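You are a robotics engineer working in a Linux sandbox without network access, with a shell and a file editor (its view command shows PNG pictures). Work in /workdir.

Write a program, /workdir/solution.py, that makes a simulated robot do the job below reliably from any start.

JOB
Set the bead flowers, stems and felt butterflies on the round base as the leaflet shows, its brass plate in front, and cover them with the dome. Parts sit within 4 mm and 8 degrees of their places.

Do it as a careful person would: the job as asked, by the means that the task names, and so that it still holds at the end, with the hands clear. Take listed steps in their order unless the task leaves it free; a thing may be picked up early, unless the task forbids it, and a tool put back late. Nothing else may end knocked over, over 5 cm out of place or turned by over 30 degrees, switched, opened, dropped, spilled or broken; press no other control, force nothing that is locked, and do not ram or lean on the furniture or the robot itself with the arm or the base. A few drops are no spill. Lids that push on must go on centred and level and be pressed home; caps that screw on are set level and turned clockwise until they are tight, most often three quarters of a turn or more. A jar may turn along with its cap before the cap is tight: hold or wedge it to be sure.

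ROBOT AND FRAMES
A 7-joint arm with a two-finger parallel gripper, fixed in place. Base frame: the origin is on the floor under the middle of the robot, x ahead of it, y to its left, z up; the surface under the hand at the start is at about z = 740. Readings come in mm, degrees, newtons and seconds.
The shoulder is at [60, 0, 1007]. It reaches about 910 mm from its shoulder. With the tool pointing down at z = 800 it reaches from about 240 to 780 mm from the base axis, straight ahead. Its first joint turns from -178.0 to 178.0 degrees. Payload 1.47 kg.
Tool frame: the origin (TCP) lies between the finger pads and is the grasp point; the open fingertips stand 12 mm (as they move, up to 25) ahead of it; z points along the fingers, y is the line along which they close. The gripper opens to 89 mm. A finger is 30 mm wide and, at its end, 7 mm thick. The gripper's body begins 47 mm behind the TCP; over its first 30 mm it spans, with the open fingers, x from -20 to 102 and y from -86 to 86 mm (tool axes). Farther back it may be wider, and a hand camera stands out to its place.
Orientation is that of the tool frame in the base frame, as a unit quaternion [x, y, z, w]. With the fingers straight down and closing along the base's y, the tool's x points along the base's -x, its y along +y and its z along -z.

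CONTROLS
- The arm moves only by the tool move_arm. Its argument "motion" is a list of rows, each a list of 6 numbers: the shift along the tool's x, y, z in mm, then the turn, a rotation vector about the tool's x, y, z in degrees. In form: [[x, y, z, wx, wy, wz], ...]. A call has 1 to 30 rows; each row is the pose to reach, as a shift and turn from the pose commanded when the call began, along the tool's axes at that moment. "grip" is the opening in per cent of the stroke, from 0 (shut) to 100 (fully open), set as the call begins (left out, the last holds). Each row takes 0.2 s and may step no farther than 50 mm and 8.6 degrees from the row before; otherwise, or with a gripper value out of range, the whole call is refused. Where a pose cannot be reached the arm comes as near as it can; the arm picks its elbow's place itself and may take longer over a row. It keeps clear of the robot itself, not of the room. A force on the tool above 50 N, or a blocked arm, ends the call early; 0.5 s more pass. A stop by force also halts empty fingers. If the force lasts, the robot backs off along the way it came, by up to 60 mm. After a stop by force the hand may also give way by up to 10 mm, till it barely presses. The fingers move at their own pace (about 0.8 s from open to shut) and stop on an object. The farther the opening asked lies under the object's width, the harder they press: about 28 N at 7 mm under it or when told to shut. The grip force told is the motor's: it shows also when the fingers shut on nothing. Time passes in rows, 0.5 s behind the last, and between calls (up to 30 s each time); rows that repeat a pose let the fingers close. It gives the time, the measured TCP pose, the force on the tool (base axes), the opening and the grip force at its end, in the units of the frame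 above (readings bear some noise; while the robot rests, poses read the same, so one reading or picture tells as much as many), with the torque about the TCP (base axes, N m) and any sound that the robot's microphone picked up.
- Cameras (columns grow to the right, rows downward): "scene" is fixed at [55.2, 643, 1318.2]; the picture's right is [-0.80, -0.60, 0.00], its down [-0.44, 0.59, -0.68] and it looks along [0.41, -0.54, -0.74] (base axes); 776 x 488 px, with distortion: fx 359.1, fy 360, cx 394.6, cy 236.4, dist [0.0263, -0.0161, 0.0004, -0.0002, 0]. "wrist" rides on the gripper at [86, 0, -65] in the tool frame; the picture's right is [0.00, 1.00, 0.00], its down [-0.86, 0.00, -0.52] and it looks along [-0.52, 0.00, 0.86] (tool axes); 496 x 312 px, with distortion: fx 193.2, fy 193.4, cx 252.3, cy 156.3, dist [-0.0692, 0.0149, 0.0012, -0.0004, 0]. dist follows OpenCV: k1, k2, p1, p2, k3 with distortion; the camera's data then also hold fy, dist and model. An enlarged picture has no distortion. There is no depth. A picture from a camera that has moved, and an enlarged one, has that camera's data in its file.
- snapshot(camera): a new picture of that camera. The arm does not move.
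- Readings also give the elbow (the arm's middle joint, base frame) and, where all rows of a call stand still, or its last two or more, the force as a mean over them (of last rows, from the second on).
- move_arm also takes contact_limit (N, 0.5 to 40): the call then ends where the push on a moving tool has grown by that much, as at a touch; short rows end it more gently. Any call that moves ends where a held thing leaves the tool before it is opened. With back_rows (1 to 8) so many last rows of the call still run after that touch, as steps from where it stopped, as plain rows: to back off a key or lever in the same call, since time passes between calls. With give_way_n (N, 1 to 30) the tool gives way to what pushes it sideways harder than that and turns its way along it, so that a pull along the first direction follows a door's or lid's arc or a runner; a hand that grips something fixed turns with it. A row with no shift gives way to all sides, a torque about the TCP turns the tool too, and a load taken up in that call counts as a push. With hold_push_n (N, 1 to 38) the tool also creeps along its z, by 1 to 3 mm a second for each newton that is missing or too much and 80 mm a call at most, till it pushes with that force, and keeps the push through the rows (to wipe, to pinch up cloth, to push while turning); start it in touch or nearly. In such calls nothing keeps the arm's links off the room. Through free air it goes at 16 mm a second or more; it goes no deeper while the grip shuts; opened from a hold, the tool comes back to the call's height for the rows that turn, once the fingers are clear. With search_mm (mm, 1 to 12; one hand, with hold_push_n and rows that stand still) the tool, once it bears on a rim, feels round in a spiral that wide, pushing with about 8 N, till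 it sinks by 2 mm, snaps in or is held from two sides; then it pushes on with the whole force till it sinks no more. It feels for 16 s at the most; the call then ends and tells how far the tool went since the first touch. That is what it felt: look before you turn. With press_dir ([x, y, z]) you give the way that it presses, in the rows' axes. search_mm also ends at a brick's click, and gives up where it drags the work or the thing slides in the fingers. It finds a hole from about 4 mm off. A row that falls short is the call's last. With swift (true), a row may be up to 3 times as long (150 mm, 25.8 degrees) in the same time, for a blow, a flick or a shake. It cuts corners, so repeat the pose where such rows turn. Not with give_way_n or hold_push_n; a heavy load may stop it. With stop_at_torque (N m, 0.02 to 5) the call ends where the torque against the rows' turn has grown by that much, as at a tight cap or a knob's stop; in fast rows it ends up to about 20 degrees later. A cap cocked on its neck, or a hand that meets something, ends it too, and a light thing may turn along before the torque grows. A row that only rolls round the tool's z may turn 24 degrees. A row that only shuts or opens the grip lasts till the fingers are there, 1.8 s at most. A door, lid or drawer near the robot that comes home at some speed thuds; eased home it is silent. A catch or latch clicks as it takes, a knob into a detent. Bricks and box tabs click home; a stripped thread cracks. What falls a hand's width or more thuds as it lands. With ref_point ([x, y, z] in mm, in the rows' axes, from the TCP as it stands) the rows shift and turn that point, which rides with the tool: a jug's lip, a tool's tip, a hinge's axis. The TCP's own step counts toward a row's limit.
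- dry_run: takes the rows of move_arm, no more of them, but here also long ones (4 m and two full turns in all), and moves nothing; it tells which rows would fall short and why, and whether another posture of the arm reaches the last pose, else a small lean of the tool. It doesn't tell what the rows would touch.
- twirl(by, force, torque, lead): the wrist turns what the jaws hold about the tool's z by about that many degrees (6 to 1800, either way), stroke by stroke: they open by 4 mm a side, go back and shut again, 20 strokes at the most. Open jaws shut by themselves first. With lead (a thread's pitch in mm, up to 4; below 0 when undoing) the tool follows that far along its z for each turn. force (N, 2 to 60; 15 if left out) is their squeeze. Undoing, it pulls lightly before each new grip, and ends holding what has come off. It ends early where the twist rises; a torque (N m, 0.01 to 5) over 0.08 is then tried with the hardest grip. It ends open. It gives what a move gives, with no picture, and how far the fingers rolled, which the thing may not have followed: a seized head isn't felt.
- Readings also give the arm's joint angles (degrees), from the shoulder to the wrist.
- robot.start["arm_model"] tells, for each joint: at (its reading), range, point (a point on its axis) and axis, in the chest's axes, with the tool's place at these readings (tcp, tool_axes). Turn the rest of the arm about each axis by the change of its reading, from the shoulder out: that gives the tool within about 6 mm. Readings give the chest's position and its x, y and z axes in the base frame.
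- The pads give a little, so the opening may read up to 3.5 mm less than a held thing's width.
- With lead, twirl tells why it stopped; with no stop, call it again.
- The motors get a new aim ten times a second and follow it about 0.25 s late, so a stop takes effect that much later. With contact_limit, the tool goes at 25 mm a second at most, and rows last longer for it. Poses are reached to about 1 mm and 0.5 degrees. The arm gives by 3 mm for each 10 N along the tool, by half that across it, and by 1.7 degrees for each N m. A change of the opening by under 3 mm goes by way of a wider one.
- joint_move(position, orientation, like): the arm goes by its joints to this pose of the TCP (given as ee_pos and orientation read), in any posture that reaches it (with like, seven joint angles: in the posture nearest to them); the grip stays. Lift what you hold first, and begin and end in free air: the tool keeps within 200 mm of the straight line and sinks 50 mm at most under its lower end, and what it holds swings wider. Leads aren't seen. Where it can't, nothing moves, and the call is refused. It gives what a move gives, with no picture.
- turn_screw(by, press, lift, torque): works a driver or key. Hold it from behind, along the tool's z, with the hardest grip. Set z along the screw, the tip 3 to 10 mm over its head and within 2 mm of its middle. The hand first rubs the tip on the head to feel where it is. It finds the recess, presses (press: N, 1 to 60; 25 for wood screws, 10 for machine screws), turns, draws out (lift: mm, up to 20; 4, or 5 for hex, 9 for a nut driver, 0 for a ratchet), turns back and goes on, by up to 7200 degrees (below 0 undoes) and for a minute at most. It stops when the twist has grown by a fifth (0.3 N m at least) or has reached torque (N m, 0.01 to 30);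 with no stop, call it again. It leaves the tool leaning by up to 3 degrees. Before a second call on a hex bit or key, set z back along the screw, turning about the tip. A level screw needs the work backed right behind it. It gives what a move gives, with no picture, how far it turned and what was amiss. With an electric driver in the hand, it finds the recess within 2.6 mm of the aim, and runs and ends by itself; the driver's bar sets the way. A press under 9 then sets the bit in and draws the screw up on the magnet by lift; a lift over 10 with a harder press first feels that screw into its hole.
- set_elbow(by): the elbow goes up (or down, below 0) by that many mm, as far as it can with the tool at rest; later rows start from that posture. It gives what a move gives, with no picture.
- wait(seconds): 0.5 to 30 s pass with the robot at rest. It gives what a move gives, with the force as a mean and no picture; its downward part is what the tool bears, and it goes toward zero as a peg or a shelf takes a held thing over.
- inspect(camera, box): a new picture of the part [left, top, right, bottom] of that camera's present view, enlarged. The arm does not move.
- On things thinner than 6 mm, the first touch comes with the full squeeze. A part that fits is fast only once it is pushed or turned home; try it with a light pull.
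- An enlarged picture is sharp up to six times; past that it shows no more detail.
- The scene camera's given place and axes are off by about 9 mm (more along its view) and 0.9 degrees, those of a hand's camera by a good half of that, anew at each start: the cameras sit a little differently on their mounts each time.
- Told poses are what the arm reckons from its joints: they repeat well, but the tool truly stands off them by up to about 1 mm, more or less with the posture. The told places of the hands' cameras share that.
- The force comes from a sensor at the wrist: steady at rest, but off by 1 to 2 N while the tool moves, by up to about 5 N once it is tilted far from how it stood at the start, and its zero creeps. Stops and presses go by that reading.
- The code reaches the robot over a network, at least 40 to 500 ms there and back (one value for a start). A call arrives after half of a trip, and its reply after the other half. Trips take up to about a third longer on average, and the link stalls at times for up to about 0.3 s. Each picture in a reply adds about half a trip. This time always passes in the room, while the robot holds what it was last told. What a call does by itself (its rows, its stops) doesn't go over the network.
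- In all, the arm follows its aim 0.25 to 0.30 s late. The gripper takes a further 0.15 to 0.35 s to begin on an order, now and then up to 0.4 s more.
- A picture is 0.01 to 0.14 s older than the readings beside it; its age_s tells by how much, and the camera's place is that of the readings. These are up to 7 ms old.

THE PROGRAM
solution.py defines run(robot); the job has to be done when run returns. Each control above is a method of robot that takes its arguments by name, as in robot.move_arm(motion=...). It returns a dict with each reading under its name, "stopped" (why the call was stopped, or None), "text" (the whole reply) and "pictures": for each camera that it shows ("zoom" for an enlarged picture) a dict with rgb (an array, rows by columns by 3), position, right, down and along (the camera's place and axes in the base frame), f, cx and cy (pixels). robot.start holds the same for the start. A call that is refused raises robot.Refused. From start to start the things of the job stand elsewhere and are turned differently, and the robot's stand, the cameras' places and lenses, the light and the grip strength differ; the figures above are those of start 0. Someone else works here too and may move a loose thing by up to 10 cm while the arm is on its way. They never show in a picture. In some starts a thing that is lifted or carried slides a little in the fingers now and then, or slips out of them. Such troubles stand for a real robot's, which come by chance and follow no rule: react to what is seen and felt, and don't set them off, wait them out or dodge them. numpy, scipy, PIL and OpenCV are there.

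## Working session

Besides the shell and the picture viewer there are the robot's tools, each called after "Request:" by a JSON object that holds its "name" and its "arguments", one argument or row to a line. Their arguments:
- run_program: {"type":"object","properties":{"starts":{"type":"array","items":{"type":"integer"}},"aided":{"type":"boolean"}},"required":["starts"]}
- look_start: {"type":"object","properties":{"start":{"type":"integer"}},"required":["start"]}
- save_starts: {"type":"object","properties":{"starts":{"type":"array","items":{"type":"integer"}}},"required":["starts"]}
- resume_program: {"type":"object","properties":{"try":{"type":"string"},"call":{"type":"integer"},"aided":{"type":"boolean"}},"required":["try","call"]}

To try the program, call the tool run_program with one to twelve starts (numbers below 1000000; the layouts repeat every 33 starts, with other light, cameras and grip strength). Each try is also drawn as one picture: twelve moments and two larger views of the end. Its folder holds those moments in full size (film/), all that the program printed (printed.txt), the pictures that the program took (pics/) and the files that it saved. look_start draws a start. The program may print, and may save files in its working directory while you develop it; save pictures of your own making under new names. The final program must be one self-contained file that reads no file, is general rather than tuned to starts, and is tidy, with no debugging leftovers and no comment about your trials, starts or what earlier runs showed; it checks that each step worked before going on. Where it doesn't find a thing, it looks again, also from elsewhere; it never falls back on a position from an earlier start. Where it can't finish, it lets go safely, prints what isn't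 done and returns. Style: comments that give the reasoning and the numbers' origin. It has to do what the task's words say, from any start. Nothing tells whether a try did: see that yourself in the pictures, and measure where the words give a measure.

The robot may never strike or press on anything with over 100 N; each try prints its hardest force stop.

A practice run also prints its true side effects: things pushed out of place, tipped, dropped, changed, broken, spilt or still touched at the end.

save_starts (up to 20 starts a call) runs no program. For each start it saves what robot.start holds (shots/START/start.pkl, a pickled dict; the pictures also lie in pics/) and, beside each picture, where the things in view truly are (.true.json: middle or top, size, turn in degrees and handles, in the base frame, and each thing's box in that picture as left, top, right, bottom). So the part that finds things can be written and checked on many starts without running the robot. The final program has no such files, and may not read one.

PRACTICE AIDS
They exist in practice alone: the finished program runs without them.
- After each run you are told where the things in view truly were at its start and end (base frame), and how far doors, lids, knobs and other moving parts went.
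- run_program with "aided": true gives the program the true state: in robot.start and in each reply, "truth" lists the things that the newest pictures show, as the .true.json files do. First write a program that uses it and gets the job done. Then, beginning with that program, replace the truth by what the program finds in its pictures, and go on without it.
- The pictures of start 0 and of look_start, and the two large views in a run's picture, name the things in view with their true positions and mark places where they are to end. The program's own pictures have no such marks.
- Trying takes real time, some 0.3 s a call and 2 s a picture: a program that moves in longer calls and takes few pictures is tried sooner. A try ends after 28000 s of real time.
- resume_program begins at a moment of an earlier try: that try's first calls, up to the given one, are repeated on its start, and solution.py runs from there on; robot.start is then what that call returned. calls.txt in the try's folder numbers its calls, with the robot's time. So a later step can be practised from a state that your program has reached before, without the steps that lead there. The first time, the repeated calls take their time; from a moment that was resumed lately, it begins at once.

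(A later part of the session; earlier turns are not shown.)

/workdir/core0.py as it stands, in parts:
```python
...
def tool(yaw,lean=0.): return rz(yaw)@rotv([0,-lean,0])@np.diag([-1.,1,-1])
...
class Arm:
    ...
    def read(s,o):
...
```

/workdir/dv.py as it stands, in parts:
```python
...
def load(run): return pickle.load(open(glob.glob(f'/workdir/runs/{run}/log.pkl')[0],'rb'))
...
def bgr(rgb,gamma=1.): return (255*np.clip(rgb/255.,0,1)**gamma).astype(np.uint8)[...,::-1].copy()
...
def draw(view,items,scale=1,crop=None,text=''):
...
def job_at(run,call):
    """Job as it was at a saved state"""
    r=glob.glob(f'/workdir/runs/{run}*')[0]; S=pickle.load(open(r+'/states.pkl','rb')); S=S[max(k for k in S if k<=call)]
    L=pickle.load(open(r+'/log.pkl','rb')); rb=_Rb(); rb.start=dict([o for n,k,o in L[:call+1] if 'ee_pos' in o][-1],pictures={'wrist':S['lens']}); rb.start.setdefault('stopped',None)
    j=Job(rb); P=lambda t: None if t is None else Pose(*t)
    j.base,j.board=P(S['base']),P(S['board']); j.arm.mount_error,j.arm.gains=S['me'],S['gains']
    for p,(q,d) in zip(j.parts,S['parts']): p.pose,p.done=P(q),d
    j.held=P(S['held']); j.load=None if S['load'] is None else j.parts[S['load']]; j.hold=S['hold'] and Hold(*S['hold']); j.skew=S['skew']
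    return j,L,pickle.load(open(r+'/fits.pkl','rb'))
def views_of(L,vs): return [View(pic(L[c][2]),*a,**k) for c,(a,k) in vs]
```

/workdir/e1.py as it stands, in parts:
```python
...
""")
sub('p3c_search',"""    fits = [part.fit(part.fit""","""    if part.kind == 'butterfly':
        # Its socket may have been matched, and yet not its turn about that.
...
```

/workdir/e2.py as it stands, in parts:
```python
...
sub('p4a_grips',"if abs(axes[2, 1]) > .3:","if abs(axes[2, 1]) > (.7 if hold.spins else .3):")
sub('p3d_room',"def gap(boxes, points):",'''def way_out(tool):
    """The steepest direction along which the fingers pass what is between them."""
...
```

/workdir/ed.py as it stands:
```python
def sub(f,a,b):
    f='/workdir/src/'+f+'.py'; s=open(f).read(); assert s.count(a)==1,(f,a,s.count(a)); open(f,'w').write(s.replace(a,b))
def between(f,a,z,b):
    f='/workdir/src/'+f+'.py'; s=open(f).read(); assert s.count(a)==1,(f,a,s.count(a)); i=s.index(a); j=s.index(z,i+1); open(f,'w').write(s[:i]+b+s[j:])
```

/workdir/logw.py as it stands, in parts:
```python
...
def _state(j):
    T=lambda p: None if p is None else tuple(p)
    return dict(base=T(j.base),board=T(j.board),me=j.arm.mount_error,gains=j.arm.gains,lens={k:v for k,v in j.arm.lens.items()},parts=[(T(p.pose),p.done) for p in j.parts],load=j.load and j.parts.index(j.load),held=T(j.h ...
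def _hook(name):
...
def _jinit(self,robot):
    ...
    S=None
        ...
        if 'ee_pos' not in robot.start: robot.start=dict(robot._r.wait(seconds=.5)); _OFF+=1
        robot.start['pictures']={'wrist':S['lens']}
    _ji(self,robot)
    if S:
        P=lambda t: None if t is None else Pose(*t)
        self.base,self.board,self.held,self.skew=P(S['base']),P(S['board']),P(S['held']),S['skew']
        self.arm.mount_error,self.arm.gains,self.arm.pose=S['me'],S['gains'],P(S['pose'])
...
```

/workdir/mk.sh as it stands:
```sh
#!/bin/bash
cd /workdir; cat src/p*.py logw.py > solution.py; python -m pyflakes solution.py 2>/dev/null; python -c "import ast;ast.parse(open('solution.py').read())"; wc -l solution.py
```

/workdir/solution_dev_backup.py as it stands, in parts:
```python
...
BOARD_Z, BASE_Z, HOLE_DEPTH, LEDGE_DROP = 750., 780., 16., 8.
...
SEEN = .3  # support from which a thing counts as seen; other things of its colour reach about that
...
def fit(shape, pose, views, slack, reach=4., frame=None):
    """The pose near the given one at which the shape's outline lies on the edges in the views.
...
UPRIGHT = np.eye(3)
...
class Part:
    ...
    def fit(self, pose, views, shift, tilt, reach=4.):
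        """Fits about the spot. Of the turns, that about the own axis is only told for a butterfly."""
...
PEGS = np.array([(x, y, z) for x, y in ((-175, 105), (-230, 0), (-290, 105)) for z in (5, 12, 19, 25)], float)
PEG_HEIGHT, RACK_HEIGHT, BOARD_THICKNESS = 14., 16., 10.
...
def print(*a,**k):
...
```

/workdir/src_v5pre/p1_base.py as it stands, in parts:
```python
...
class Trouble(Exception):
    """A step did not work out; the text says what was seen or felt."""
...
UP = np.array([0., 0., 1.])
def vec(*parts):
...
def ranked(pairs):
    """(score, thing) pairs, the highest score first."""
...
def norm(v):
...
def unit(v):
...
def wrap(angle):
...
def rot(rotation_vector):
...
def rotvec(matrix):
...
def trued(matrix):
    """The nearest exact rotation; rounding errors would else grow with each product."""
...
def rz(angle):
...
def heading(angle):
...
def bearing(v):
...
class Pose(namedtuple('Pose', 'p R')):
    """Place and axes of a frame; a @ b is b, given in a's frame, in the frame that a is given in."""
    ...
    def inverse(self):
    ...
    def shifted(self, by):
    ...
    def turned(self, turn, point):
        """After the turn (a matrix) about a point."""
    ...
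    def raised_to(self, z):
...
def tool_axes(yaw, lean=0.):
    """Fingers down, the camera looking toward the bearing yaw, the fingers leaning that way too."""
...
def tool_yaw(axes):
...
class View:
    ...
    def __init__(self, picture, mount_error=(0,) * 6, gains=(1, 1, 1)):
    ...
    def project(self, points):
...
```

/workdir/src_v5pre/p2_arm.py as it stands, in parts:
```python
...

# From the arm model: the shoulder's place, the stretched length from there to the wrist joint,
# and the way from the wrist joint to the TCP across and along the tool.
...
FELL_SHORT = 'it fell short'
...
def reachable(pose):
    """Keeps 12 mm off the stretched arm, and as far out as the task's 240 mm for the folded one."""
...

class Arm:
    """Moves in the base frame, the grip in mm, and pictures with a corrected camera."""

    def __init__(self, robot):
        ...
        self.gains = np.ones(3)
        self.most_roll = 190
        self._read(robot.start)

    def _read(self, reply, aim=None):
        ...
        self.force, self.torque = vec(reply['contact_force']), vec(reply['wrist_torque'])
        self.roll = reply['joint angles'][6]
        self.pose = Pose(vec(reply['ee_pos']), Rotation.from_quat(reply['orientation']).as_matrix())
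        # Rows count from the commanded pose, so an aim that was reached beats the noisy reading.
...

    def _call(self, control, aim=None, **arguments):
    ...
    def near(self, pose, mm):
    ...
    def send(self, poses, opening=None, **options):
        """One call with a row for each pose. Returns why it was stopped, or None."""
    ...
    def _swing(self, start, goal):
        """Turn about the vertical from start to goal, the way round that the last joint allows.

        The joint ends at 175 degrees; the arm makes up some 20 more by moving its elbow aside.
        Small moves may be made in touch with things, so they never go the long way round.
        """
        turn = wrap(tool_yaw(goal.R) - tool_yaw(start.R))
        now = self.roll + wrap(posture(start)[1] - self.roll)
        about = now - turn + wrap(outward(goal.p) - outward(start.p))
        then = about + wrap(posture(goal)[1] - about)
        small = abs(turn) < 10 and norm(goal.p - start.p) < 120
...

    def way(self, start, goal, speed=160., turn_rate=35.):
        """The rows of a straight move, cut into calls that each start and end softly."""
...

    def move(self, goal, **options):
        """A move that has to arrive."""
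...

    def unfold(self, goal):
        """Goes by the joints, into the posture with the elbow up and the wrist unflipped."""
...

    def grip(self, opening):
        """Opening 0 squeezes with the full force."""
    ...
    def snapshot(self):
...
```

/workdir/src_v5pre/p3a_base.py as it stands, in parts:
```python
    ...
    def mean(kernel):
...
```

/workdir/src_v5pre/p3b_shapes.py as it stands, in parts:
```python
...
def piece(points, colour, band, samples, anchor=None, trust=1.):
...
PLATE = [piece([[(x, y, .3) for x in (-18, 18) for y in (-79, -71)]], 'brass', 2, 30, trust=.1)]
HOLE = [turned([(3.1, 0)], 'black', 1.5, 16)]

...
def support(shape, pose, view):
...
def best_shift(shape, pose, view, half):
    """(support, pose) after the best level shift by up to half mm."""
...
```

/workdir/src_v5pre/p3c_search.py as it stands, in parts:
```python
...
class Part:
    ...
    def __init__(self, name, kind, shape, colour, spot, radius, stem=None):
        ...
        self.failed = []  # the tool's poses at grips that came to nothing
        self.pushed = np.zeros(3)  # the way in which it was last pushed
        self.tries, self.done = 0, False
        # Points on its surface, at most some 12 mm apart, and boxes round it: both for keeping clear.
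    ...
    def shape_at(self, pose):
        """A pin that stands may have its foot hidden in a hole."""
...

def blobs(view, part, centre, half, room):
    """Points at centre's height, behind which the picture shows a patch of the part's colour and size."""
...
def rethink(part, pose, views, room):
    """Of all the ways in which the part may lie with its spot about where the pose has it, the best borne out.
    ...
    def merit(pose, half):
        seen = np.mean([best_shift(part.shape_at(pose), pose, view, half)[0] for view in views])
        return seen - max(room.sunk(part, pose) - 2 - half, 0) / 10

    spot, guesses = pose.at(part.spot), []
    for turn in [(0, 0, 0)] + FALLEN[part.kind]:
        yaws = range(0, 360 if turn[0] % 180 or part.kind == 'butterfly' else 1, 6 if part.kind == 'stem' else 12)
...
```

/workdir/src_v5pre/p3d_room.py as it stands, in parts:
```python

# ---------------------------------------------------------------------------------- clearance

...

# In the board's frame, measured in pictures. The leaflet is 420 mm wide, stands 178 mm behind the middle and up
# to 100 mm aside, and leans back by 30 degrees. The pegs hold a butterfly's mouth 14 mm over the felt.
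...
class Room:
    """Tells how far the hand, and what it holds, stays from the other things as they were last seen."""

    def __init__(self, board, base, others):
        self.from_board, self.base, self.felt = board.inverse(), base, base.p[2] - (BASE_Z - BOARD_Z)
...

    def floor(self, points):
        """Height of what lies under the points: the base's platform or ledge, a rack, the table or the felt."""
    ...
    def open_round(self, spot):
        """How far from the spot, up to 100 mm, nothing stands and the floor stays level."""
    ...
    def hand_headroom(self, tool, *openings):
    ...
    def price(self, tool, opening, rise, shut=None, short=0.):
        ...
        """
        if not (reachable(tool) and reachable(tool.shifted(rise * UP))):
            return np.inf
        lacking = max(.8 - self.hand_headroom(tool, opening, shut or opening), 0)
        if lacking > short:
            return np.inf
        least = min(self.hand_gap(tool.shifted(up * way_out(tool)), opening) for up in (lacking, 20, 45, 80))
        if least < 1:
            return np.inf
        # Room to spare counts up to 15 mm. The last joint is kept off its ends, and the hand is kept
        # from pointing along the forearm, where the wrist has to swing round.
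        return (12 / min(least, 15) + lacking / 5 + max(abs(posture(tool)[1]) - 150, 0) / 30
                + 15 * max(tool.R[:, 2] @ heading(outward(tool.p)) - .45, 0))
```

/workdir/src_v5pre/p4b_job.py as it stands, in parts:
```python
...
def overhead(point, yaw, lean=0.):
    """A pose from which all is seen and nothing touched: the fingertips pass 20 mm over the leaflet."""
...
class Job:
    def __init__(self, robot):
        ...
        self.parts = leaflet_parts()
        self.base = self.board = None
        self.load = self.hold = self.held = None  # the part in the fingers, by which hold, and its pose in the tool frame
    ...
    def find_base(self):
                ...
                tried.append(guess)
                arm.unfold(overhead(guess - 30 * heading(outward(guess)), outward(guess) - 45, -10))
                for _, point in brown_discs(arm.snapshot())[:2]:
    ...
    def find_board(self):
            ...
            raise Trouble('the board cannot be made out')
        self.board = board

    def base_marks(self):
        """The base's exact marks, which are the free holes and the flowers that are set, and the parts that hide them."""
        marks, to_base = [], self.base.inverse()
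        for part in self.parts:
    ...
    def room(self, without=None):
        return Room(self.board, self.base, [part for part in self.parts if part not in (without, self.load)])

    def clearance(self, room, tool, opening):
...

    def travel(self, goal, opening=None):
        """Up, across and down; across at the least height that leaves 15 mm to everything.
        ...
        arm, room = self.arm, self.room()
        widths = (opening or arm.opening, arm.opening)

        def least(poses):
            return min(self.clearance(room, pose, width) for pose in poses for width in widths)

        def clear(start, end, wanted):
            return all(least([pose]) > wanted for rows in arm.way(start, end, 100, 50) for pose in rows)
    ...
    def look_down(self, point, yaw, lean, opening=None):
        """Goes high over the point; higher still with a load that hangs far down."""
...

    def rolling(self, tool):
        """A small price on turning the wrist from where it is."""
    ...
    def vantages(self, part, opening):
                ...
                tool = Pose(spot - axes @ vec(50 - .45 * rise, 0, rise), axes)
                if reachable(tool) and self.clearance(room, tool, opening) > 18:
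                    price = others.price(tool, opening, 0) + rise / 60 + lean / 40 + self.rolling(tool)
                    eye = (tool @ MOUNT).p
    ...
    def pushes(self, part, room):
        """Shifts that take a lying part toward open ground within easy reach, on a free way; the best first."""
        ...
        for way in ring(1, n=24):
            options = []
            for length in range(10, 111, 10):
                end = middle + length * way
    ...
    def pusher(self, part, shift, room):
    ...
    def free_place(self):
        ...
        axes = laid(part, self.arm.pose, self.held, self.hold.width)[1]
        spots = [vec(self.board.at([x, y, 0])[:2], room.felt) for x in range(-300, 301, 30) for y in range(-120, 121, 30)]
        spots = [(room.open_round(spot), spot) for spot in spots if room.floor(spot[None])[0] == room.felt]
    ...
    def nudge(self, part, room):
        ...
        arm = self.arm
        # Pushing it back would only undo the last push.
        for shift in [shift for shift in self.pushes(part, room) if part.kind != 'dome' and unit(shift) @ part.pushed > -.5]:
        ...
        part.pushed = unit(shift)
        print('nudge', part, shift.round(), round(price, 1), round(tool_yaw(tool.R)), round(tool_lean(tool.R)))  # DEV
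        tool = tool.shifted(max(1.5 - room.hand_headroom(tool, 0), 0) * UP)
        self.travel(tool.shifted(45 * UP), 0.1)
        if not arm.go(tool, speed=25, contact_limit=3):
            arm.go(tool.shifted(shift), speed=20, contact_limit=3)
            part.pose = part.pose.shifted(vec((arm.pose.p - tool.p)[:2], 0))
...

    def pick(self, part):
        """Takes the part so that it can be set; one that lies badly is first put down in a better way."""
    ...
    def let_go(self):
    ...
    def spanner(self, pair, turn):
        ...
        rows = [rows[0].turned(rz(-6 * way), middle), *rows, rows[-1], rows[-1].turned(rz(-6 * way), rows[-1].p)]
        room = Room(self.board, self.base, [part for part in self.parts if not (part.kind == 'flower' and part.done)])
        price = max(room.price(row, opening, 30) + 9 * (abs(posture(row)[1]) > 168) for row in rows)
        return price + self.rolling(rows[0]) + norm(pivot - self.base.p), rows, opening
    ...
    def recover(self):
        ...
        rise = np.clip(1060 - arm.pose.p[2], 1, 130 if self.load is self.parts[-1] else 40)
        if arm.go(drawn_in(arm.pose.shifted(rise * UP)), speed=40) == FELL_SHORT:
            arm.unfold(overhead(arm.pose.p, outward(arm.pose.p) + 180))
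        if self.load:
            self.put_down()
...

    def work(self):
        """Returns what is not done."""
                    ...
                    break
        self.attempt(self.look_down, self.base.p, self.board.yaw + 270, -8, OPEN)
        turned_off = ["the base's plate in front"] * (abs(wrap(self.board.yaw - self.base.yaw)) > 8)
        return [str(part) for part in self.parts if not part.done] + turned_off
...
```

```bash
cd /workdir && python - <<'E'
from ed import *
between('p2_arm',"# From the arm model: the shoulder's place","class Arm:",'''# From the arm model: the shoulder's place, the lengths from joint to joint, the angle between the forearm's
# axis and that line, and the way from the wrist joint to the TCP across and along the tool.
SHOULDER = vec(60, 0, 1007)
UPPER_ARM, FOREARM, FOREARM_KINK, WRIST_ACROSS, WRIST_ALONG = 297.6, 351.2, 12.75, 76., 247.
FULL_REACH = UPPER_ARM + FOREARM - 12  # a little short of the stretched arm
OPEN = 88.8

# The distance from shoulder to wrist joint, the last joint's angle, and how far the hand points under the forearm.
Posture = namedtuple('Posture', 'reach roll bend')


def outward(point):
    return bearing(point - SHOULDER)


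def posture(pose):
    """How the arm stands for that pose with its elbow straight up.

    The wrist joint lies beside the tool's axis, toward the forearm, whose direction in turn follows from it.
    """
    along = pose.R[:, 2]
    flange = pose.p - WRIST_ALONG * along - SHOULDER
    across = unit(flange * [1, 1, 0])
    for _ in range(3):
        wrist = flange - WRIST_ACROSS * across
        reach, out = norm(wrist), unit(wrist * [1, 1, 0])
        corner = np.arccos(min((FOREARM ** 2 + reach ** 2 - UPPER_ARM ** 2) / (2 * FOREARM * reach), 1))
        pitch = np.arcsin(wrist[2] / reach) - corner - np.radians(FOREARM_KINK)
        forearm, under = np.cos(pitch) * out + np.sin(pitch) * UP, np.sin(pitch) * out - np.cos(pitch) * UP
        across = unit(forearm - (forearm @ along) * along)
    return Posture(reach, -bearing(across @ pose.R), float(np.degrees(np.arcsin(np.clip(along @ under, -1, 1)))))


def strain(pose):
    """Price of the arm's posture at that pose; infinite if the arm cannot take it.

    Folded under 235 mm, the arm meets itself. Where the hand points along the forearm, the wrist flips over.
    The last joint ends at 175 degrees; the elbow makes up for more, which is the harder the nearer the hand is.
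    """
    reach, roll, bend = posture(pose)
    if not 235 < reach < FULL_REACH or bend < -2:
        return np.inf
    return max(12 - bend, 0) / 3 + max(abs(roll) - 150, 0) / 30 * (1 + max(300 - reach, 0) / 20)


def reachable_at_all(point):
    return 230 < norm(point[:2]) and norm((point - SHOULDER)[:2]) < 880


def drawn_in(pose):
    """The pose, brought toward the robot as far as the arm's length asks."""
    for _ in range(8):
        excess = posture(pose).reach - FULL_REACH
        if excess < 0:
            break
        pose = pose.shifted(-heading(outward(pose.p)) * (excess + 1))
    return pose


def erect(pose):
    return Pose(pose.p, tool_axes(tool_yaw(pose.R)))


''')
sub('p2_arm',"""        self.most_roll = 190
""","""        self.most_roll = 190
        self.missed, self.stuck = [], False  # poses that the arm failed to reach, and whether it still stands so
""")
sub('p2_arm',"""        self.roll = reply['joint angles'][6]
""","""        self.joints, self.elbow = vec(reply['joint angles']), vec(reply['elbow'])
""")
sub('p2_arm',"""        now = self.roll + wrap(posture(start)[1] - self.roll)
""","""        now = self.joints[6] + wrap(posture(start).roll - self.joints[6])
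""")
sub('p2_arm',"wrap(posture(goal)[1] - about)","wrap(posture(goal).roll - about)")
sub('p2_arm',"""        The joint ends at 175 degrees; the arm makes up some 20 more by moving its elbow aside.
        Small moves may be made in touch with things, so they never go the long way round.
""","""        Small moves may be made in touch with things, so they never go the long way round.
""")
between('p2_arm',"    def way(self, start, goal","    def move(self",'''    def _rows(self, start, goal, speed, turn_rate):
        """The rows of a straight move, cut into calls that each start and end softly."""
        swing = self._swing(start, goal)
        rest = rotvec(start.R.T @ rz(-swing) @ goal.R)
        angle = abs(swing) + norm(rest)
        # A row takes 0.2 s; one call takes 30 rows, two of which go to the soft start and end.
        rows = max(norm(goal.p - start.p) / (.2 * speed), angle / (.2 * turn_rate), 1)
        calls = int(np.ceil(max(rows / 26, angle / 170)))
        n = int(np.ceil(rows / calls)) + 2
        steps = np.minimum(np.minimum(np.arange(n), np.arange(n)[::-1]) * .34 + .33, 1) if n > 3 else np.ones(2)
        return [[drawn_in(Pose(start.p + s * (goal.p - start.p), rz(s * swing) @ start.R @ rot(s * rest)))
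                 for s in (call + np.cumsum(steps) / steps.sum()) / calls] for call in range(calls)]

    def way(self, start, goal, speed=160., turn_rate=35.):
        """The calls of a straight move. A leaning hand that would swing past the forearm's line swings erect."""
        calls, least = self._rows(start, goal, speed, turn_rate), min(posture(start).bend, posture(goal).bend, 12) - 4
        if abs(self._swing(start, goal)) < 30 or all(posture(pose).bend > least for rows in calls for pose in rows[::2]):
            return calls
        stops = [start, erect(start), erect(goal), goal]
        return [rows for a, b in zip(stops, stops[1:]) for rows in self._rows(a, b, speed, turn_rate)]

    def go(self, goal, speed=160., **options):
        """Straight move. Returns why it ended early, or None."""
        for poses in self.way(self.pose, goal, speed):
            stopped = self.send(poses, **options)
            if not stopped and not self.near(poses[-1], 4):
                self.rest()
                stopped = None if self.near(poses[-1], 4) else 'it fell short'
            if stopped and ('fell short' in stopped or 'blocked' in stopped):
                self.missed.append(goal)
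                self.stuck = True
                if abs(self.joints[6]) > 173:
                    self.most_roll = 180  # the elbow does not make up enough here
            if stopped:
                return stopped
        return None

''')
between('p2_arm',"    def unfold(self, goal):","    def grip(self",'''    def by_joints(self, goal, like=None):
        """Goes by the joints; unless told other angles, into the posture with the elbow up and the wrist unflipped."""
        like = vec(outward(goal.p), 15, 0, 95, 0, 80, posture(goal).roll) if like is None else like
        self._call('joint_move', position=goal.p.tolist(), orientation=Rotation.from_matrix(goal.R).as_quat().tolist(),
                   like=like.tolist())

    def pose_at(self, joints):
        """The tool's pose at these joint angles, by the arm model."""
        start = self.robot.start
        model, pose = start['arm_model'], Pose(vec(start['chest position']), trued(np.transpose(start['chest axes'])))
        for angle, at, point, axis in zip(joints, model['at'], model['point'], model['axis']):
            pose = pose @ Pose(0 * UP, np.eye(3)).turned(rot((angle - at) * unit(vec(axis))), vec(point))
        return pose @ Pose(vec(model['tcp']), trued(np.transpose(model['tool_axes'])))

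    def raise_elbow(self):
        """An elbow that has gone aside stays there by itself. It comes back up unless the last joint still needs it."""
        aside = (self.elbow - SHOULDER) @ heading(outward(self.pose.p - WRIST_ALONG * self.pose.R[:, 2]) + 90)
        if abs(aside) > 50 and abs(posture(self.pose).roll) < 160:
            self._call('set_elbow', self.pose, by=300)

    def cramped(self):
        """Whether shoulder or wrist has flipped over, so that a joint will soon come to its end."""
        return bool((np.abs(self.joints[[0, 2, 4]]) > (150, 100, 110)).any() or self.joints[5] < 0)

''')
# room
sub('p3d_room',"""        if not (reachable(tool) and reachable(tool.shifted(rise * UP))):
            return np.inf
        lacking = max(.8 - self.hand_headroom(tool, opening, shut or opening), 0)
        if lacking > short:
            return np.inf
""","""        lacking = max(.8 - self.hand_headroom(tool, opening, shut or opening), 0)
        price = np.inf if lacking > short else max(strain(tool), strain(tool.shifted(rise * UP)))
        if price == np.inf:
            return price
""")
between('p3d_room',"        if least < 1:","\n\n# ---" if False else "heading(outward(tool.p)) - .45, 0))","""        # Room to spare counts up to 15 mm.
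        return price + 12 / min(least, 15) + lacking / 5 if least >= 1 else np.inf""")
sub('p3d_room',"heading(outward(tool.p)) - .45, 0))","")
s=open('src/p4b_job.py').read()
s=s.replace("arm.unfold(","arm.by_joints(").replace("self.rolling(","self.effort(")
open('src/p4b_job.py','w').write(s)
between('p4b_job',"    def rolling(self, tool):","    # ------",'''    def effort(self, tool):
        """A small price on turning the wrist from where it is, and a larger one near a pose that the arm has missed."""
        missed = any(norm((tool.p - old.p)[:2]) < 40 and norm(rotvec(tool.R.T @ old.R)) < 25 for old in self.arm.missed)
        return abs(posture(tool).roll - self.arm.joints[6]) / 400 + 3 * missed

''')
sub('p4b_job',"if reachable(tool) and self.clearance(room, tool, opening) > 18:","if strain(tool) < np.inf and self.clearance(room, tool, opening) > 18:")
sub('p4b_job',"abs(posture(row)[1]) > 168","abs(posture(row).roll) > 168")
sub('p4b_job',"""        if arm.go(drawn_in(arm.pose.shifted(rise * UP)), speed=40) == FELL_SHORT:
            arm.by_joints(overhead(arm.pose.p, outward(arm.pose.p) + 180))
""","""        arm.go(drawn_in(arm.pose.shifted(rise * UP)), speed=40)
""")
sub('p4b_job',"""    def travel(self, goal, opening=None):""",'''    def unfold(self):
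        """Takes the arm by its joints into its usual posture, high over the table.

        Some joints go first and then the rest, in the order that keeps the hand clearest of everything.
        The two joints that roll the upper arm go together, and so do the two that roll the hand.
        """
        arm, room, ways = self.arm, self.room(), []
        arm.go(drawn_in(arm.pose.raised_to(1050)), speed=100, contact_limit=None)
        usual = vec(outward(arm.pose.p), 0, 0, 100, 0, 80, 0)
        for shoulder, upper, elbow, hand, wrist in product((0, 1), repeat=5):
            stops = [arm.joints, np.where([shoulder, upper, shoulder, elbow, hand, wrist, hand], usual, arm.joints), usual]
            legs = [np.linspace(a, b, int(np.abs(b - a).max() / 8) + 2)[1:] for a, b in zip(stops, stops[1:])]
            gaps = [self.clearance(room, arm.pose_at(joints), arm.opening) for joints in np.concatenate(legs)]
            ways.append((min(*gaps, 60) + np.minimum(gaps, 60).mean() - len(gaps) / 4, legs))
        print('unfold', arm.joints.round(), round(ranked(ways)[0][0]))  # DEV
        # A joint move is refused if the tool would swing far off the straight line, so it goes in steps of 30 degrees.
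        for leg in ranked(ways)[0][1]:
            for joints in leg[::-4][::-1]:
                arm.by_joints(arm.pose_at(joints), joints)
        arm.stuck = False

    def travel(self, goal, opening=None):''')
sub('p4b_job',", speed=100, contact_limit=None)",", speed=100)")
sub('p4b_job',"""        widths = (opening or arm.opening, arm.opening)

""","""        widths = (opening or arm.opening, arm.opening)
        arm.raise_elbow()
        if arm.stuck or arm.cramped() and not self.load:
            self.unfold()

""")
E
tail -22 src/p3d_room.py; grep -n "reachable(" src/*.py
```

```text
    def part_gap(self, part, pose):
        return gap(part.boxes, pose.inverse().at(self.points[np.linalg.norm(self.points - pose.p, axis=1) < 230]))

    def hides(self, eye, point):
        """Whether something stands in the line of sight, other than right by the point."""
        sight = unit(eye - point)
        along = (self.points - point) @ sight
        aside = np.linalg.norm(np.cross(self.points - point, sight), axis=1)
        return bool(((along > 10) & (along < norm(eye - point)) & (aside < 12)).any())

    def price(self, tool, opening, rise, shut=None, short=0.):
        """Price of working at a pose that the hand comes down to from rise mm above; infinite if it cannot.

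        The fingers shut there to the width shut, and the hand may stay short mm above the pose.
        """
        lacking = max(.8 - self.hand_headroom(tool, opening, shut or opening), 0)
        price = np.inf if lacking > short else max(strain(tool), strain(tool.shifted(rise * UP)))
        if price == np.inf:
            return price
        least = min(self.hand_gap(tool.shifted(up * way_out(tool)), opening) for up in (lacking, 20, 45, 80))
        # Room to spare counts up to 15 mm.
        return price + 12 / min(least, 15) + lacking / 5 if least >= 1 else np.inf
```

```bash
cd /workdir && grep -h -o "stopped in row [0-9]*: [a-z ]*" runs/020*/trace.txt | sed -E 's/row [0-9]+//' | sort | uniq -c; cat > t38.py <<'E'
from t35 import *
ims=[]
for run,name,pat in (('021_start75','orange','examine the orange butterfly [0.78 0.78]'),('021_start79','purple','examine the purple butterfly [0.66 0.65]'),('021_start80','orange','examine the orange butterfly [0.75 0.75]')):
    calls=calls_before(run,pat); j,L,part,pose,views=lastfit(run,calls,name)
    for v in views:
        im=bgr(v.rgb*110/np.median(v.rgb),.8)
        for y,z,col in ((157,0,(0,255,0)),(165,0,(0,0,255)),(165,-10,(255,0,0))):
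            for q in v.project(j.board.at([(x,y,z) for x in range(-370,0,6)])): cv2.circle(im,tuple(int(t) for t in q),1,col,-1)
        ims.append(im[::-1,::-1].copy())
cv2.imwrite('m.png',tile(ims,3))
E
python t38.py
```

```text
     23 stopped in : the force on the tool changed by as much as was asked
     18 stopped in : the held thing left the tool
```

View /workdir/m.png

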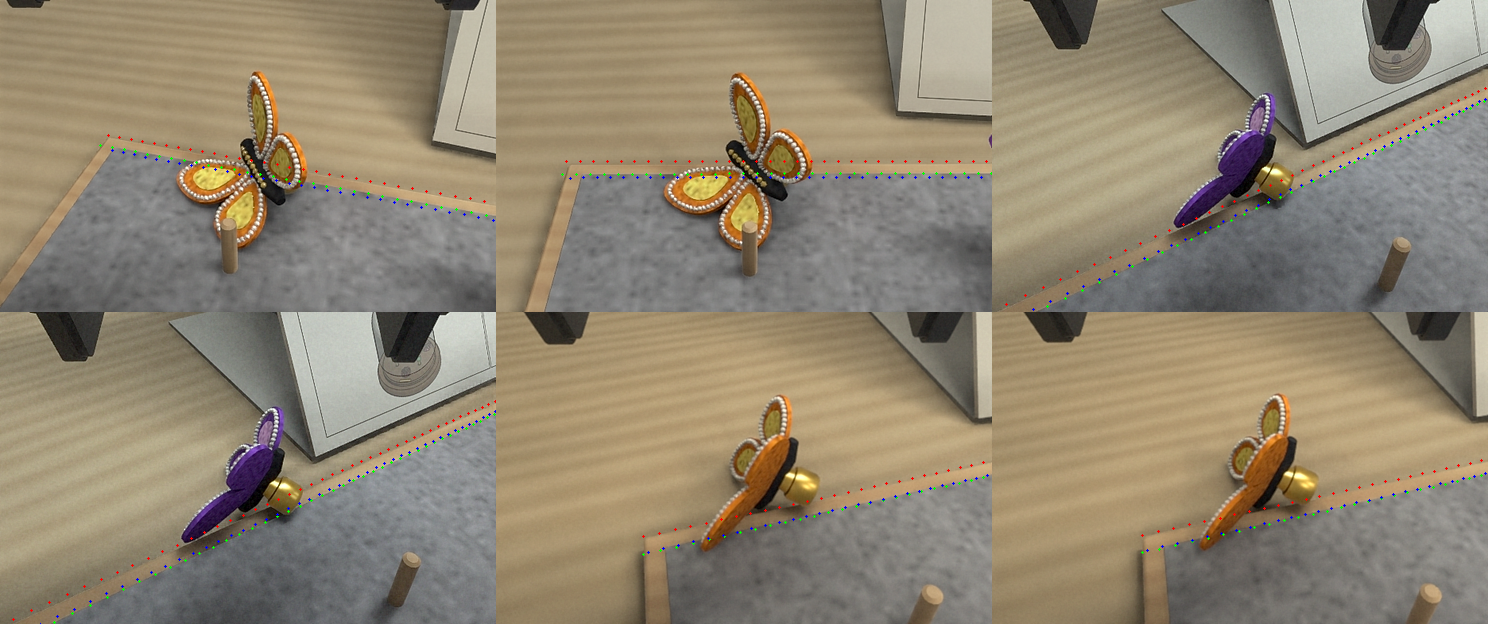

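```bash
cd /workdir && python - <<'E'
from ed import *
sub('p3b_shapes',"""HOLE = [turned(""","""# The leaflet is an A3 card that leans back by 30 degrees; the origin is in the middle of its lower edge.
LEAFLET = [piece([[(x, y, z) for x in (-210, 210) for y, z in ((0, 2), (148, 259))]], 'white', 6, 200)]
HOLE = [turned(""")
sub('p3c_search',"def blobs(view","""def find_leaflet(view, board):
    \"\"\"Pose of the leaflet, which stands on the table close behind the board; None if it is not clearly seen.\"\"\"
    guesses = [board @ Pose(vec(x, y, -BOARD_THICKNESS), rz(yaw))
               for x, y, yaw in product(range(-120, 121, 12), range(170, 221, 7), (-4, 0, 4))]
    pose = max(guesses, key=lambda guess: support(LEAFLET, guess, view))
    pose = fit(LEAFLET, pose, [view], (10, 10, 0, 0, 0, 3), reach=8)
    return pose if support(LEAFLET, pose, view) > 1.5 * SEEN else None


def blobs(view""")
E
cat > t39.py <<'E'
from dv import *
ims=[]
for d in sorted(glob.glob('runs/02[01]*')):
    F=pickle.load(open(d+'/fits.pkl','rb')); L=pickle.load(open(d+'/log.pkl','rb'))
    f=[f for f in F if f[0]=='find_board'][0]; v=views_of(L,f[4])[0]; B=Pose(*f[3]); t0=time.time()
    T={}
    for _,_,o in L:
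        for t in o.get('truth') or []: T[t['name']]=t
    l=T.get('dome display leaflet'); p=find_leaflet(v,B)
    print(d,p and (round(support(LEAFLET,p,v),2),B.inverse().at(p.p).round(),round(p.yaw,1)),'truth',l and (B.inverse().at(vec(l['centre'])-96.5*heading(l['yaw']+90)).round(),l['yaw']),round(time.time()-t0,1))
    ims.append(draw(v,[(LEAFLET,p)] if p else []))
cv2.imwrite('m.png',tile(ims[:12],4))
E
python t39.py
```

```text
Traceback (most recent call last):
  File "/workdir/t39.py", line 9, in <module>
    l=T.get('dome display leaflet'); p=find_leaflet(v,B)
                                       ~~~~~~~~~~~~^^^^^
  File "<string>", line 837, in find_leaflet
  File "<string>", line 837, in <lambda>
  File "<string>", line 658, in support
  File "<string>", line 647, in supports
  File "<string>", line 610, in outlines
  File "<string>", line 610, in <lambda>
AttributeError: 'numpy.ndarray' object has no attribute 'anchor'
```

```bash
cd /workdir && python - <<'E'
from ed import *
between('p3d_room',"# In the board's frame, measured in pictures.","PEGS =","""# In the board's frame, measured in pictures. The pegs hold a butterfly's mouth 14 mm over the felt.
""")
between('p3d_room',"    def __init__(self, board, base, others):","    def floor(self",'''    def __init__(self, board, leaflet, base, others):
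        self.from_board, self.base, self.felt = board.inverse(), base, base.p[2] - (BASE_Z - BOARD_Z)
        # A leaflet that was not seen may stand anywhere from 6 mm behind the board, and up to 110 mm aside.
        self.half_leaflet = 214 if leaflet else 320
        leaflet = leaflet or board @ Pose(vec(0, 171, -BOARD_THICKNESS), UPRIGHT)
        # Its face, and the prop that comes down from the top to 193 mm behind the lower edge.
        card = [(x, y, z) for x in np.linspace(-self.half_leaflet, self.half_leaflet, 27) for z in range(0, 271, 18)
                for y in (.56 * z - 4, 193 - .17 * z)]
        self.from_leaflet = leaflet.inverse()
        self.points = np.concatenate([leaflet.at(card), board.at(PEGS)]
                                     + [part.pose.at(part.body) for part in others if part.pose])

    def on_table(self, points):
        """Tells the points over the board or the table round it, but not those on the leaflet with its pictures."""
        x, y, _ = np.moveaxis(self.from_board.at(points), -1, 0)
        aside, behind, _ = np.moveaxis(self.from_leaflet.at(points), -1, 0)
        return (np.abs(x) < 520) & (np.abs(y) < 290) & ((behind < 20) | (np.abs(aside) > self.half_leaflet + 20))

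''')
sub('p4b_job',"self.base = self.board = None","self.base = self.board = self.leaflet = None")
sub('p4b_job',"return Room(self.board, self.base, [part","return Room(self.board, self.leaflet, self.base, [part")
sub('p4b_job',"""        room = Room(self.board, self.base, [part for part in self.parts if not (part.kind == 'flower' and part.done)])
""","""        others = [part for part in self.parts if not (part.kind == 'flower' and part.done)]
        room = Room(self.board, self.leaflet, self.base, others)
""")
sub('p4b_job',"""        self.board = board
""","""        self.board = board
        self.arm.move(overhead(board.at([0, 70, 0]), board.yaw + 270, -20))
        self.leaflet = find_leaflet(self.arm.snapshot(), board)
        print('leaflet', self.leaflet and (board.inverse().at(self.leaflet.p).round(), round(self.leaflet.yaw)))  # DEV
""")
E
python t39.py
```

```text
runs/020_start48 (0.94, array([ 54., 193., -10.]), -47.1) truth (array([ 59., 193., 123.]), -47.0) 0.2
runs/020_start49 (0.89, array([-38., 186., -10.]), -49.1) truth (array([-42., 184., 123.]), -49.0) 0.2
runs/020_start50 (0.92, array([-11., 181., -10.]), -48.2) truth (array([-13., 180., 123.]), -48.0) 0.2
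runs/020_start51 (0.85, array([-26., 179., -10.]), -42.9) truth (array([-27., 178., 123.]), -43.0) 0.2
runs/020_start52 None truth (array([-55., 201., 123.]), -43.0) 0.1
runs/020_start53 (0.84, array([ 45., 187., -10.]), -46.1) truth (array([ 44., 185., 123.]), -46.0) 0.1
runs/020_start54 (0.9, array([  2., 192., -10.]), -45.3) truth (array([ -1., 191., 123.]), -45.0) 0.2
runs/020_start55 (0.9, array([-25., 186., -10.]), -44.9) truth (array([-21., 183., 123.]), -45.0) 0.3
runs/020_start66 (0.95, array([-31., 179., -10.]), -43.6) truth (array([-33., 178., 123.]), -44.0) 0.3
runs/020_start67 (0.96, array([ 28., 188., -10.]), -46.1) truth (array([ 26., 188., 123.]), -46.0) 0.3
runs/020_start69 (0.89, array([ 65., 190., -10.]), -43.3) truth (array([ 69., 189., 123.]), -43.0) 0.3
runs/020_start71 (0.84, array([-35., 187., -10.]), -41.8) truth (array([-33., 184., 123.]), -42.0) 0.3
runs/021_start72 (0.89, array([-28., 191., -10.]), -50.1) truth (array([-28., 191., 123.]), -50.0) 0.2
runs/021_start73 (0.83, array([-20., 183., -10.]), -48.5) truth (array([-22., 180., 123.]), -48.0) 0.2
runs/021_start74 (0.89, array([-42., 186., -10.]), -42.7) truth (array([-40., 185., 123.]), -43.0) 0.2
runs/021_start75 (0.81, array([ -4., 188., -10.]), -50.0) truth (array([ -6., 185., 123.]), -50.0) 0.2
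runs/021_start76 (0.92, array([ 77., 175., -10.]), -46.3) truth (array([ 75., 175., 123.]), -46.0) 0.2
runs/021_start77 (0.87, array([ 53., 183., -10.]), -43.9) truth (array([ 49., 181., 123.]), -44.0) 0.2
runs/021_start79 (0.89, array([ 61., 186., -10.]), -43.8) truth (array([ 60., 185., 123.]), -44.0) 0.2
runs/021_start80 None truth (array([ 14., 184., 123.]), -48.0) 0.2
```

View /workdir/m.png

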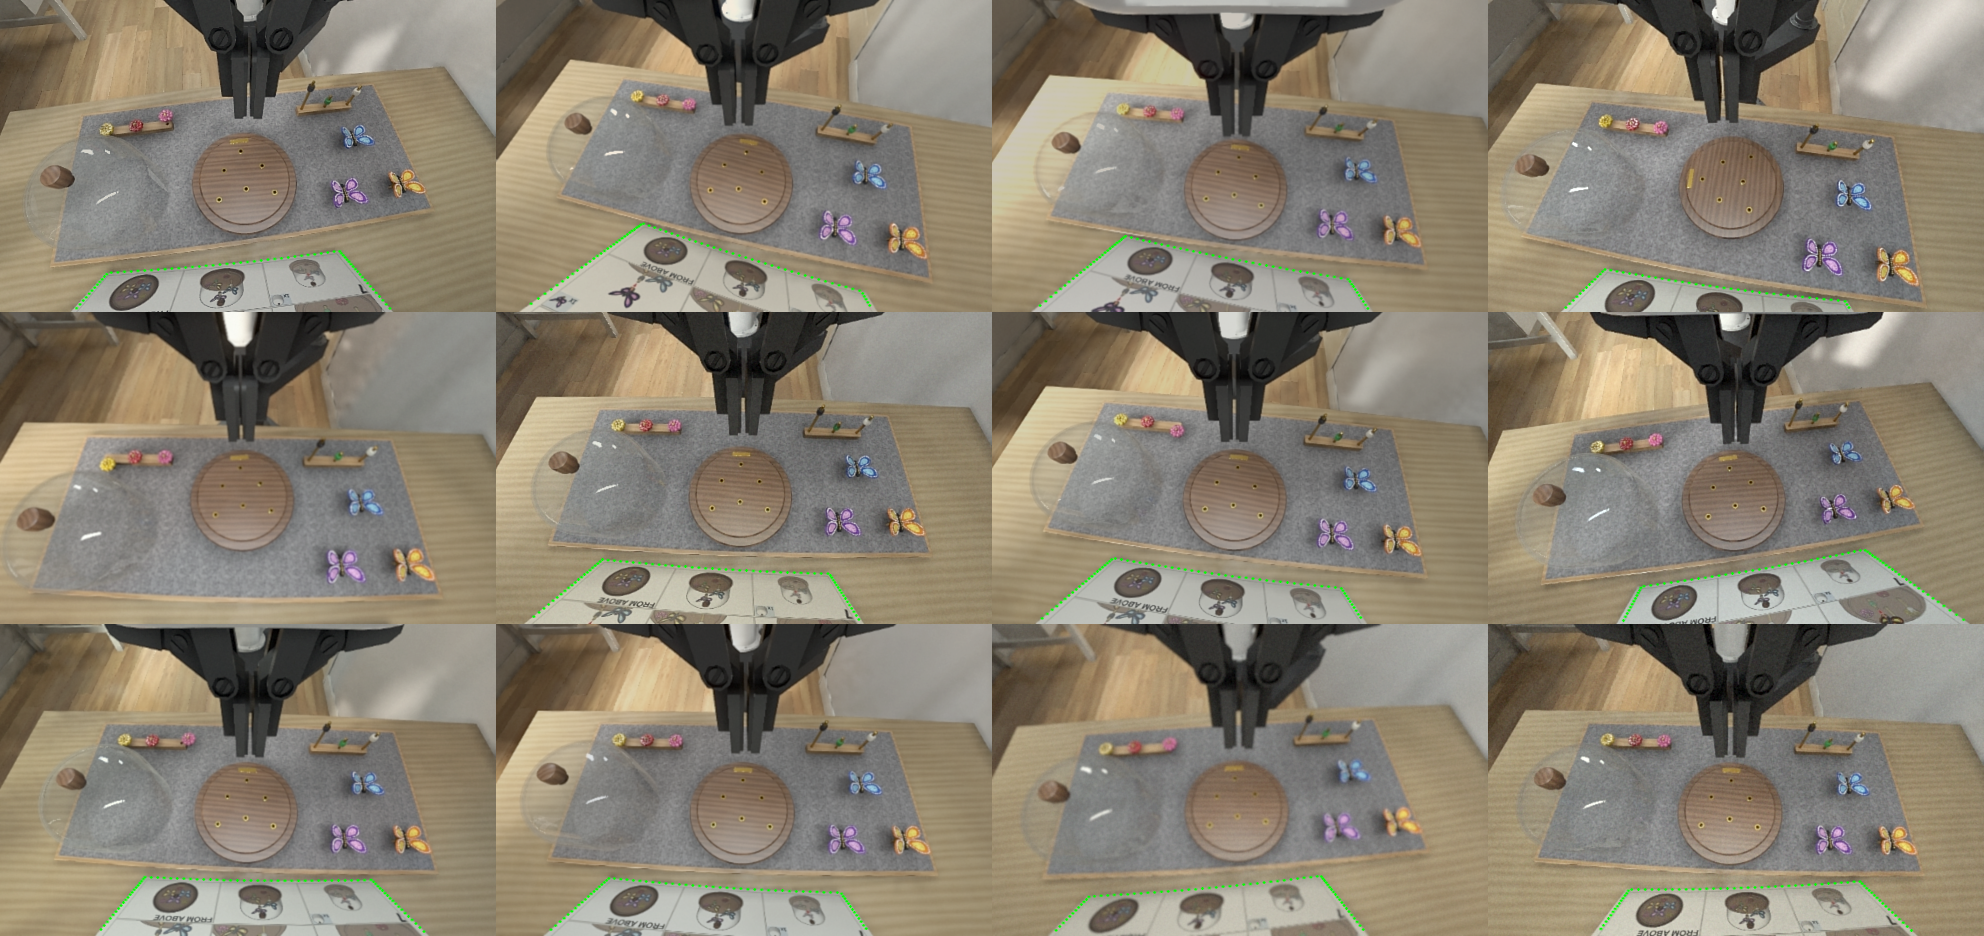

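```bash
cd /workdir && python - <<'E'
from ed import *
sub('p3d_room',"214 if leaflet","217 if leaflet")
sub('p3c_search',"""        seen = np.mean([best_shift(part.shape_at(pose), pose, view, half)[0] for view in views])
""","""        seen = np.mean([best_shift(part.shape_at(pose), pose, view, half)[0] for view in views])
        if part.kind == 'flower':
            # A pin may be hard to see in front of the head; but the head has to fit in every view.
            seen = (seen + min(best_shift(part.shape[:1], pose, view, half)[0] for view in views)) / 2
""")
sub('p3c_search',"""        self.pushed = np.zeros(3)  # the way in which it was last pushed
""","""        self.barred = []  # the ways in which it is not to be pushed
""")
between('p4b_job',"        # Pushing it back would only undo the last push.","        print('nudge'",'''        shifts = [shift for shift in self.pushes(part, room) if all(unit(shift) @ way < .75 for way in part.barred)]
        for shift in shifts * (part.kind != 'dome'):
            price, tool = self.pusher(part, shift, room)
            if price < np.inf:
                break
        else:
            part.barred.clear()
            raise Trouble(f'the hand has no room to take {part}')
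''')
between('p4b_job',"        if not arm.go(tool, speed=25, contact_limit=3):\n            arm.go(tool.shifted(shift)","    def pick(",'''        stopped = arm.go(tool, speed=25, contact_limit=3)
        if not stopped:
            stopped = arm.go(tool.shifted(shift), speed=20, contact_limit=3)
            part.pose = part.pose.shifted(vec((arm.pose.p - tool.p)[:2], 0))
            arm.move(arm.pose.shifted(-3 * unit(shift)))
        # A push that was stopped would be stopped again, and one that went through must not be undone.
        part.barred = part.barred + [unit(shift)] if stopped else [-unit(shift)]
        arm.move(arm.pose.shifted(45 * UP), speed=40)

''')
between('p4b_job',"        spots = [vec(self.board.at([x, y, 0])[:2], room.felt) for x","        options = []\n        for (free, spot)",'''        spots = [(y, vec(self.board.at([x, y, 0])[:2], room.felt)) for x in range(-330, 331, 30) for y in range(-120, 121, 30)]
        # What slips near the board's front edge may roll off the table.
        spots = [(room.open_round(spot) / (1 + max(-60 - y, 0) / 60), spot) for y, spot in spots
                 if room.floor(spot[None])[0] == room.felt]
''')
sub('p4b_job',"""        self.attempt(self.look_down, self.base.p, self.board.yaw + 270, -8, OPEN)
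""","""        any(self.attempt(self.withdraw) for _ in range(2))
""")
sub('p4b_job',"""    def work(self):""",'''    def withdraw(self):
        """Takes the empty hand high over the board. A part for which no place was found is set down where it hangs."""
        if self.load:
            self.arm.go(self.arm.pose.raised_to(self.room().felt + 25), speed=15, contact_limit=2)
            self.let_go()
        self.look_down(self.base.p, self.board.yaw + 270, -8, OPEN)

    def work(self):''')
# dev helpers
s=open('logw.py').read()
s=s.replace("return dict(base=T(j.base),board=T(j.board),","return dict(leaflet=T(j.leaflet),am=j.robot.start['arm_model'],base=T(j.base),board=T(j.board),")
s=s.replace("        robot.start['pictures']={'wrist':S['lens']}\n","        robot.start['pictures']={'wrist':S['lens']}; robot.start['arm_model']=S.get('am') or _pk.load(open('/workdir/arm.pkl','rb'))[1]\n")
s=s.replace("        self.base,self.board,self.held,self.skew=","        self.leaflet=P(S.get('leaflet'))\n        self.base,self.board,self.held,self.skew=")
open('logw.py','w').write(s)
s=open('dv.py').read()
s=s.replace("rb.start.setdefault('stopped',None)","rb.start.setdefault('stopped',None); rb.start['arm_model']=L[0][2].get('arm_model') or S['am']")
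s=s.replace("    for p,(q,d) in zip(j.parts,S['parts']): p.pose,p.done=P(q),d\n","""    for p,(q,d) in zip(j.parts,S['parts']): p.pose,p.done=P(q),d
    j.leaflet=P(S.get('leaflet'))
    if not j.leaflet:
        for _,_,o in L:
            for l in o.get('truth') or []:
                if 'leaflet' in l['name']: j.leaflet=Pose(vec((vec(l['centre'])-96.5*heading(l['yaw']+90))[:2],740),rz(l['yaw']))
""")
open('dv.py','w').write(s)
E
./mk.sh; python t36.py; cat > t40.py <<'E'
from t35 import *
for run,name,pat in (('021_start75','orange','examine the orange butterfly [0.78 0.78]'),('021_start79','purple','examine the purple butterfly [0.66 0.65]'),('021_start80','orange','examine the orange butterfly [0.75 0.75]'),('021_start76','pink','examine the pink flower [0.8 0.9]')):
    calls=calls_before(run,pat); j,L,part,pose,views=lastfit(run,calls,name)
    part.pose=rethink(part,pose,views,j.room()); j.load=None; print(run,part.pose.p.round(),round(part.pose.tilt),j.board.inverse().at(part.pose.p).round()); plan(j,part)
# unfold plans
for run,call in (('021_start72',563),('021_start74',93),('021_start76',609),('021_start76',234)):
    j,L,F=job_at(run,call); steps=[]; t0=time.time()
    j.arm.go=lambda *a,**k: None
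    j.arm.by_joints=lambda p,q: steps.append((p.p.round().astype(int).tolist(),round(j.clearance(j.room(),p,j.arm.opening))))
    print(run,j.arm.pose.p.round(),j.arm.pose_at(j.arm.joints).p.round(),j.load); j.unfold(); print('  ',steps,round(time.time()-t0,1))
E
python t40.py
```

```text
2177 solution.py
[200, 204]
first [537.1 375.6 748.5] 44.315316438844974 [0.838834343276297, 0.5492147416590404] [519.69089665 373.93038185 766.35060091]
[524.0, 374.0, 765.0] 180
true [523.42854275 374.36425962 783.22459642] 177.53230747299276 [0.6508422388324768, 0.5577207185666669] [524.4764665  374.11830186 758.24777996] -0.2229246563366587
new [541.7 375.4 753.8] 63.0593862210302 [0.919650599732995, 0.4764652613282917] 0.998432919559832
021_start75 [290. 787. 758.] 55 [-275.  150.    8.]
   best inf rescue None
   push 4 [ 35. -35.   0.] 5.7 -45
   t 1.4
021_start79 [432. 654. 753.] 63 [-180.  158.    3.]
   best inf rescue None
   no push of 16
   t 3.6
021_start80 [317. 708. 753.] 65 [-301.  166.    3.]
   best inf rescue (50.5, -65, -37, array([ 6. ,  0. , 17.5]))
   t 0.2
021_start76 [369. 208. 751.] 53 [ 140. -101.    1.]
   best inf rescue None
   push 19 [  8. -29.   0.] 8.9 -45
   t 6.3
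021_start72 [256. 455. 887.] [256. 455. 887.] None
unfold [175. -51. -93. 115. -54.  72.   1.] 116
   [([256, 455, 887], 76), ([302, 438, 992], 99), ([311, 396, 1133], 99), ([272, 406, 1148], 99), ([250, 440, 1070], 99)] 0.5
021_start74 [343. 448. 860.] [342. 448. 860.] the red flower
unfold [  42.   73.   65.   43.  120.  -95. -174.] 112
   [([357, 461, 992], 99), ([313, 421, 1252], 99), ([182, 302, 1449], 99), ([230, 339, 1504], 99), ([265, 410, 1611], 99), ([233, 514, 1626], 99), ([216, 609, 1489], 99), ([257, 586, 1257], 99), ([316, 405, 1070], 99)] 1.4
021_start76 [188. 378. 861.] [188. 379. 861.] the short stem
unfold [ 175.   28. -104.  143.   42.   46.  147.] 83
   [([173, 483, 958], 99), ([89, 612, 1198], 99), ([125, 608, 1106], 99), ([156, 578, 1033], 99), ([175, 540, 1014], 99), ([193, 499, 1033], 99), ([214, 454, 1070], 99)] 1.3
021_start76 [342. 238. 797.] [343. 239. 797.] None
unfold [-65.  23.  96. 166.  19.  -5. 113.] 56
   [([401, 284, 862], 32), ([449, 304, 986], 85), ([452, 274, 1125], 99), ([446, 296, 1058], 99), ([437, 307, 1014], 99), ([432, 310, 1025], 99), ([426, 309, 1070], 99)] 0.9
```

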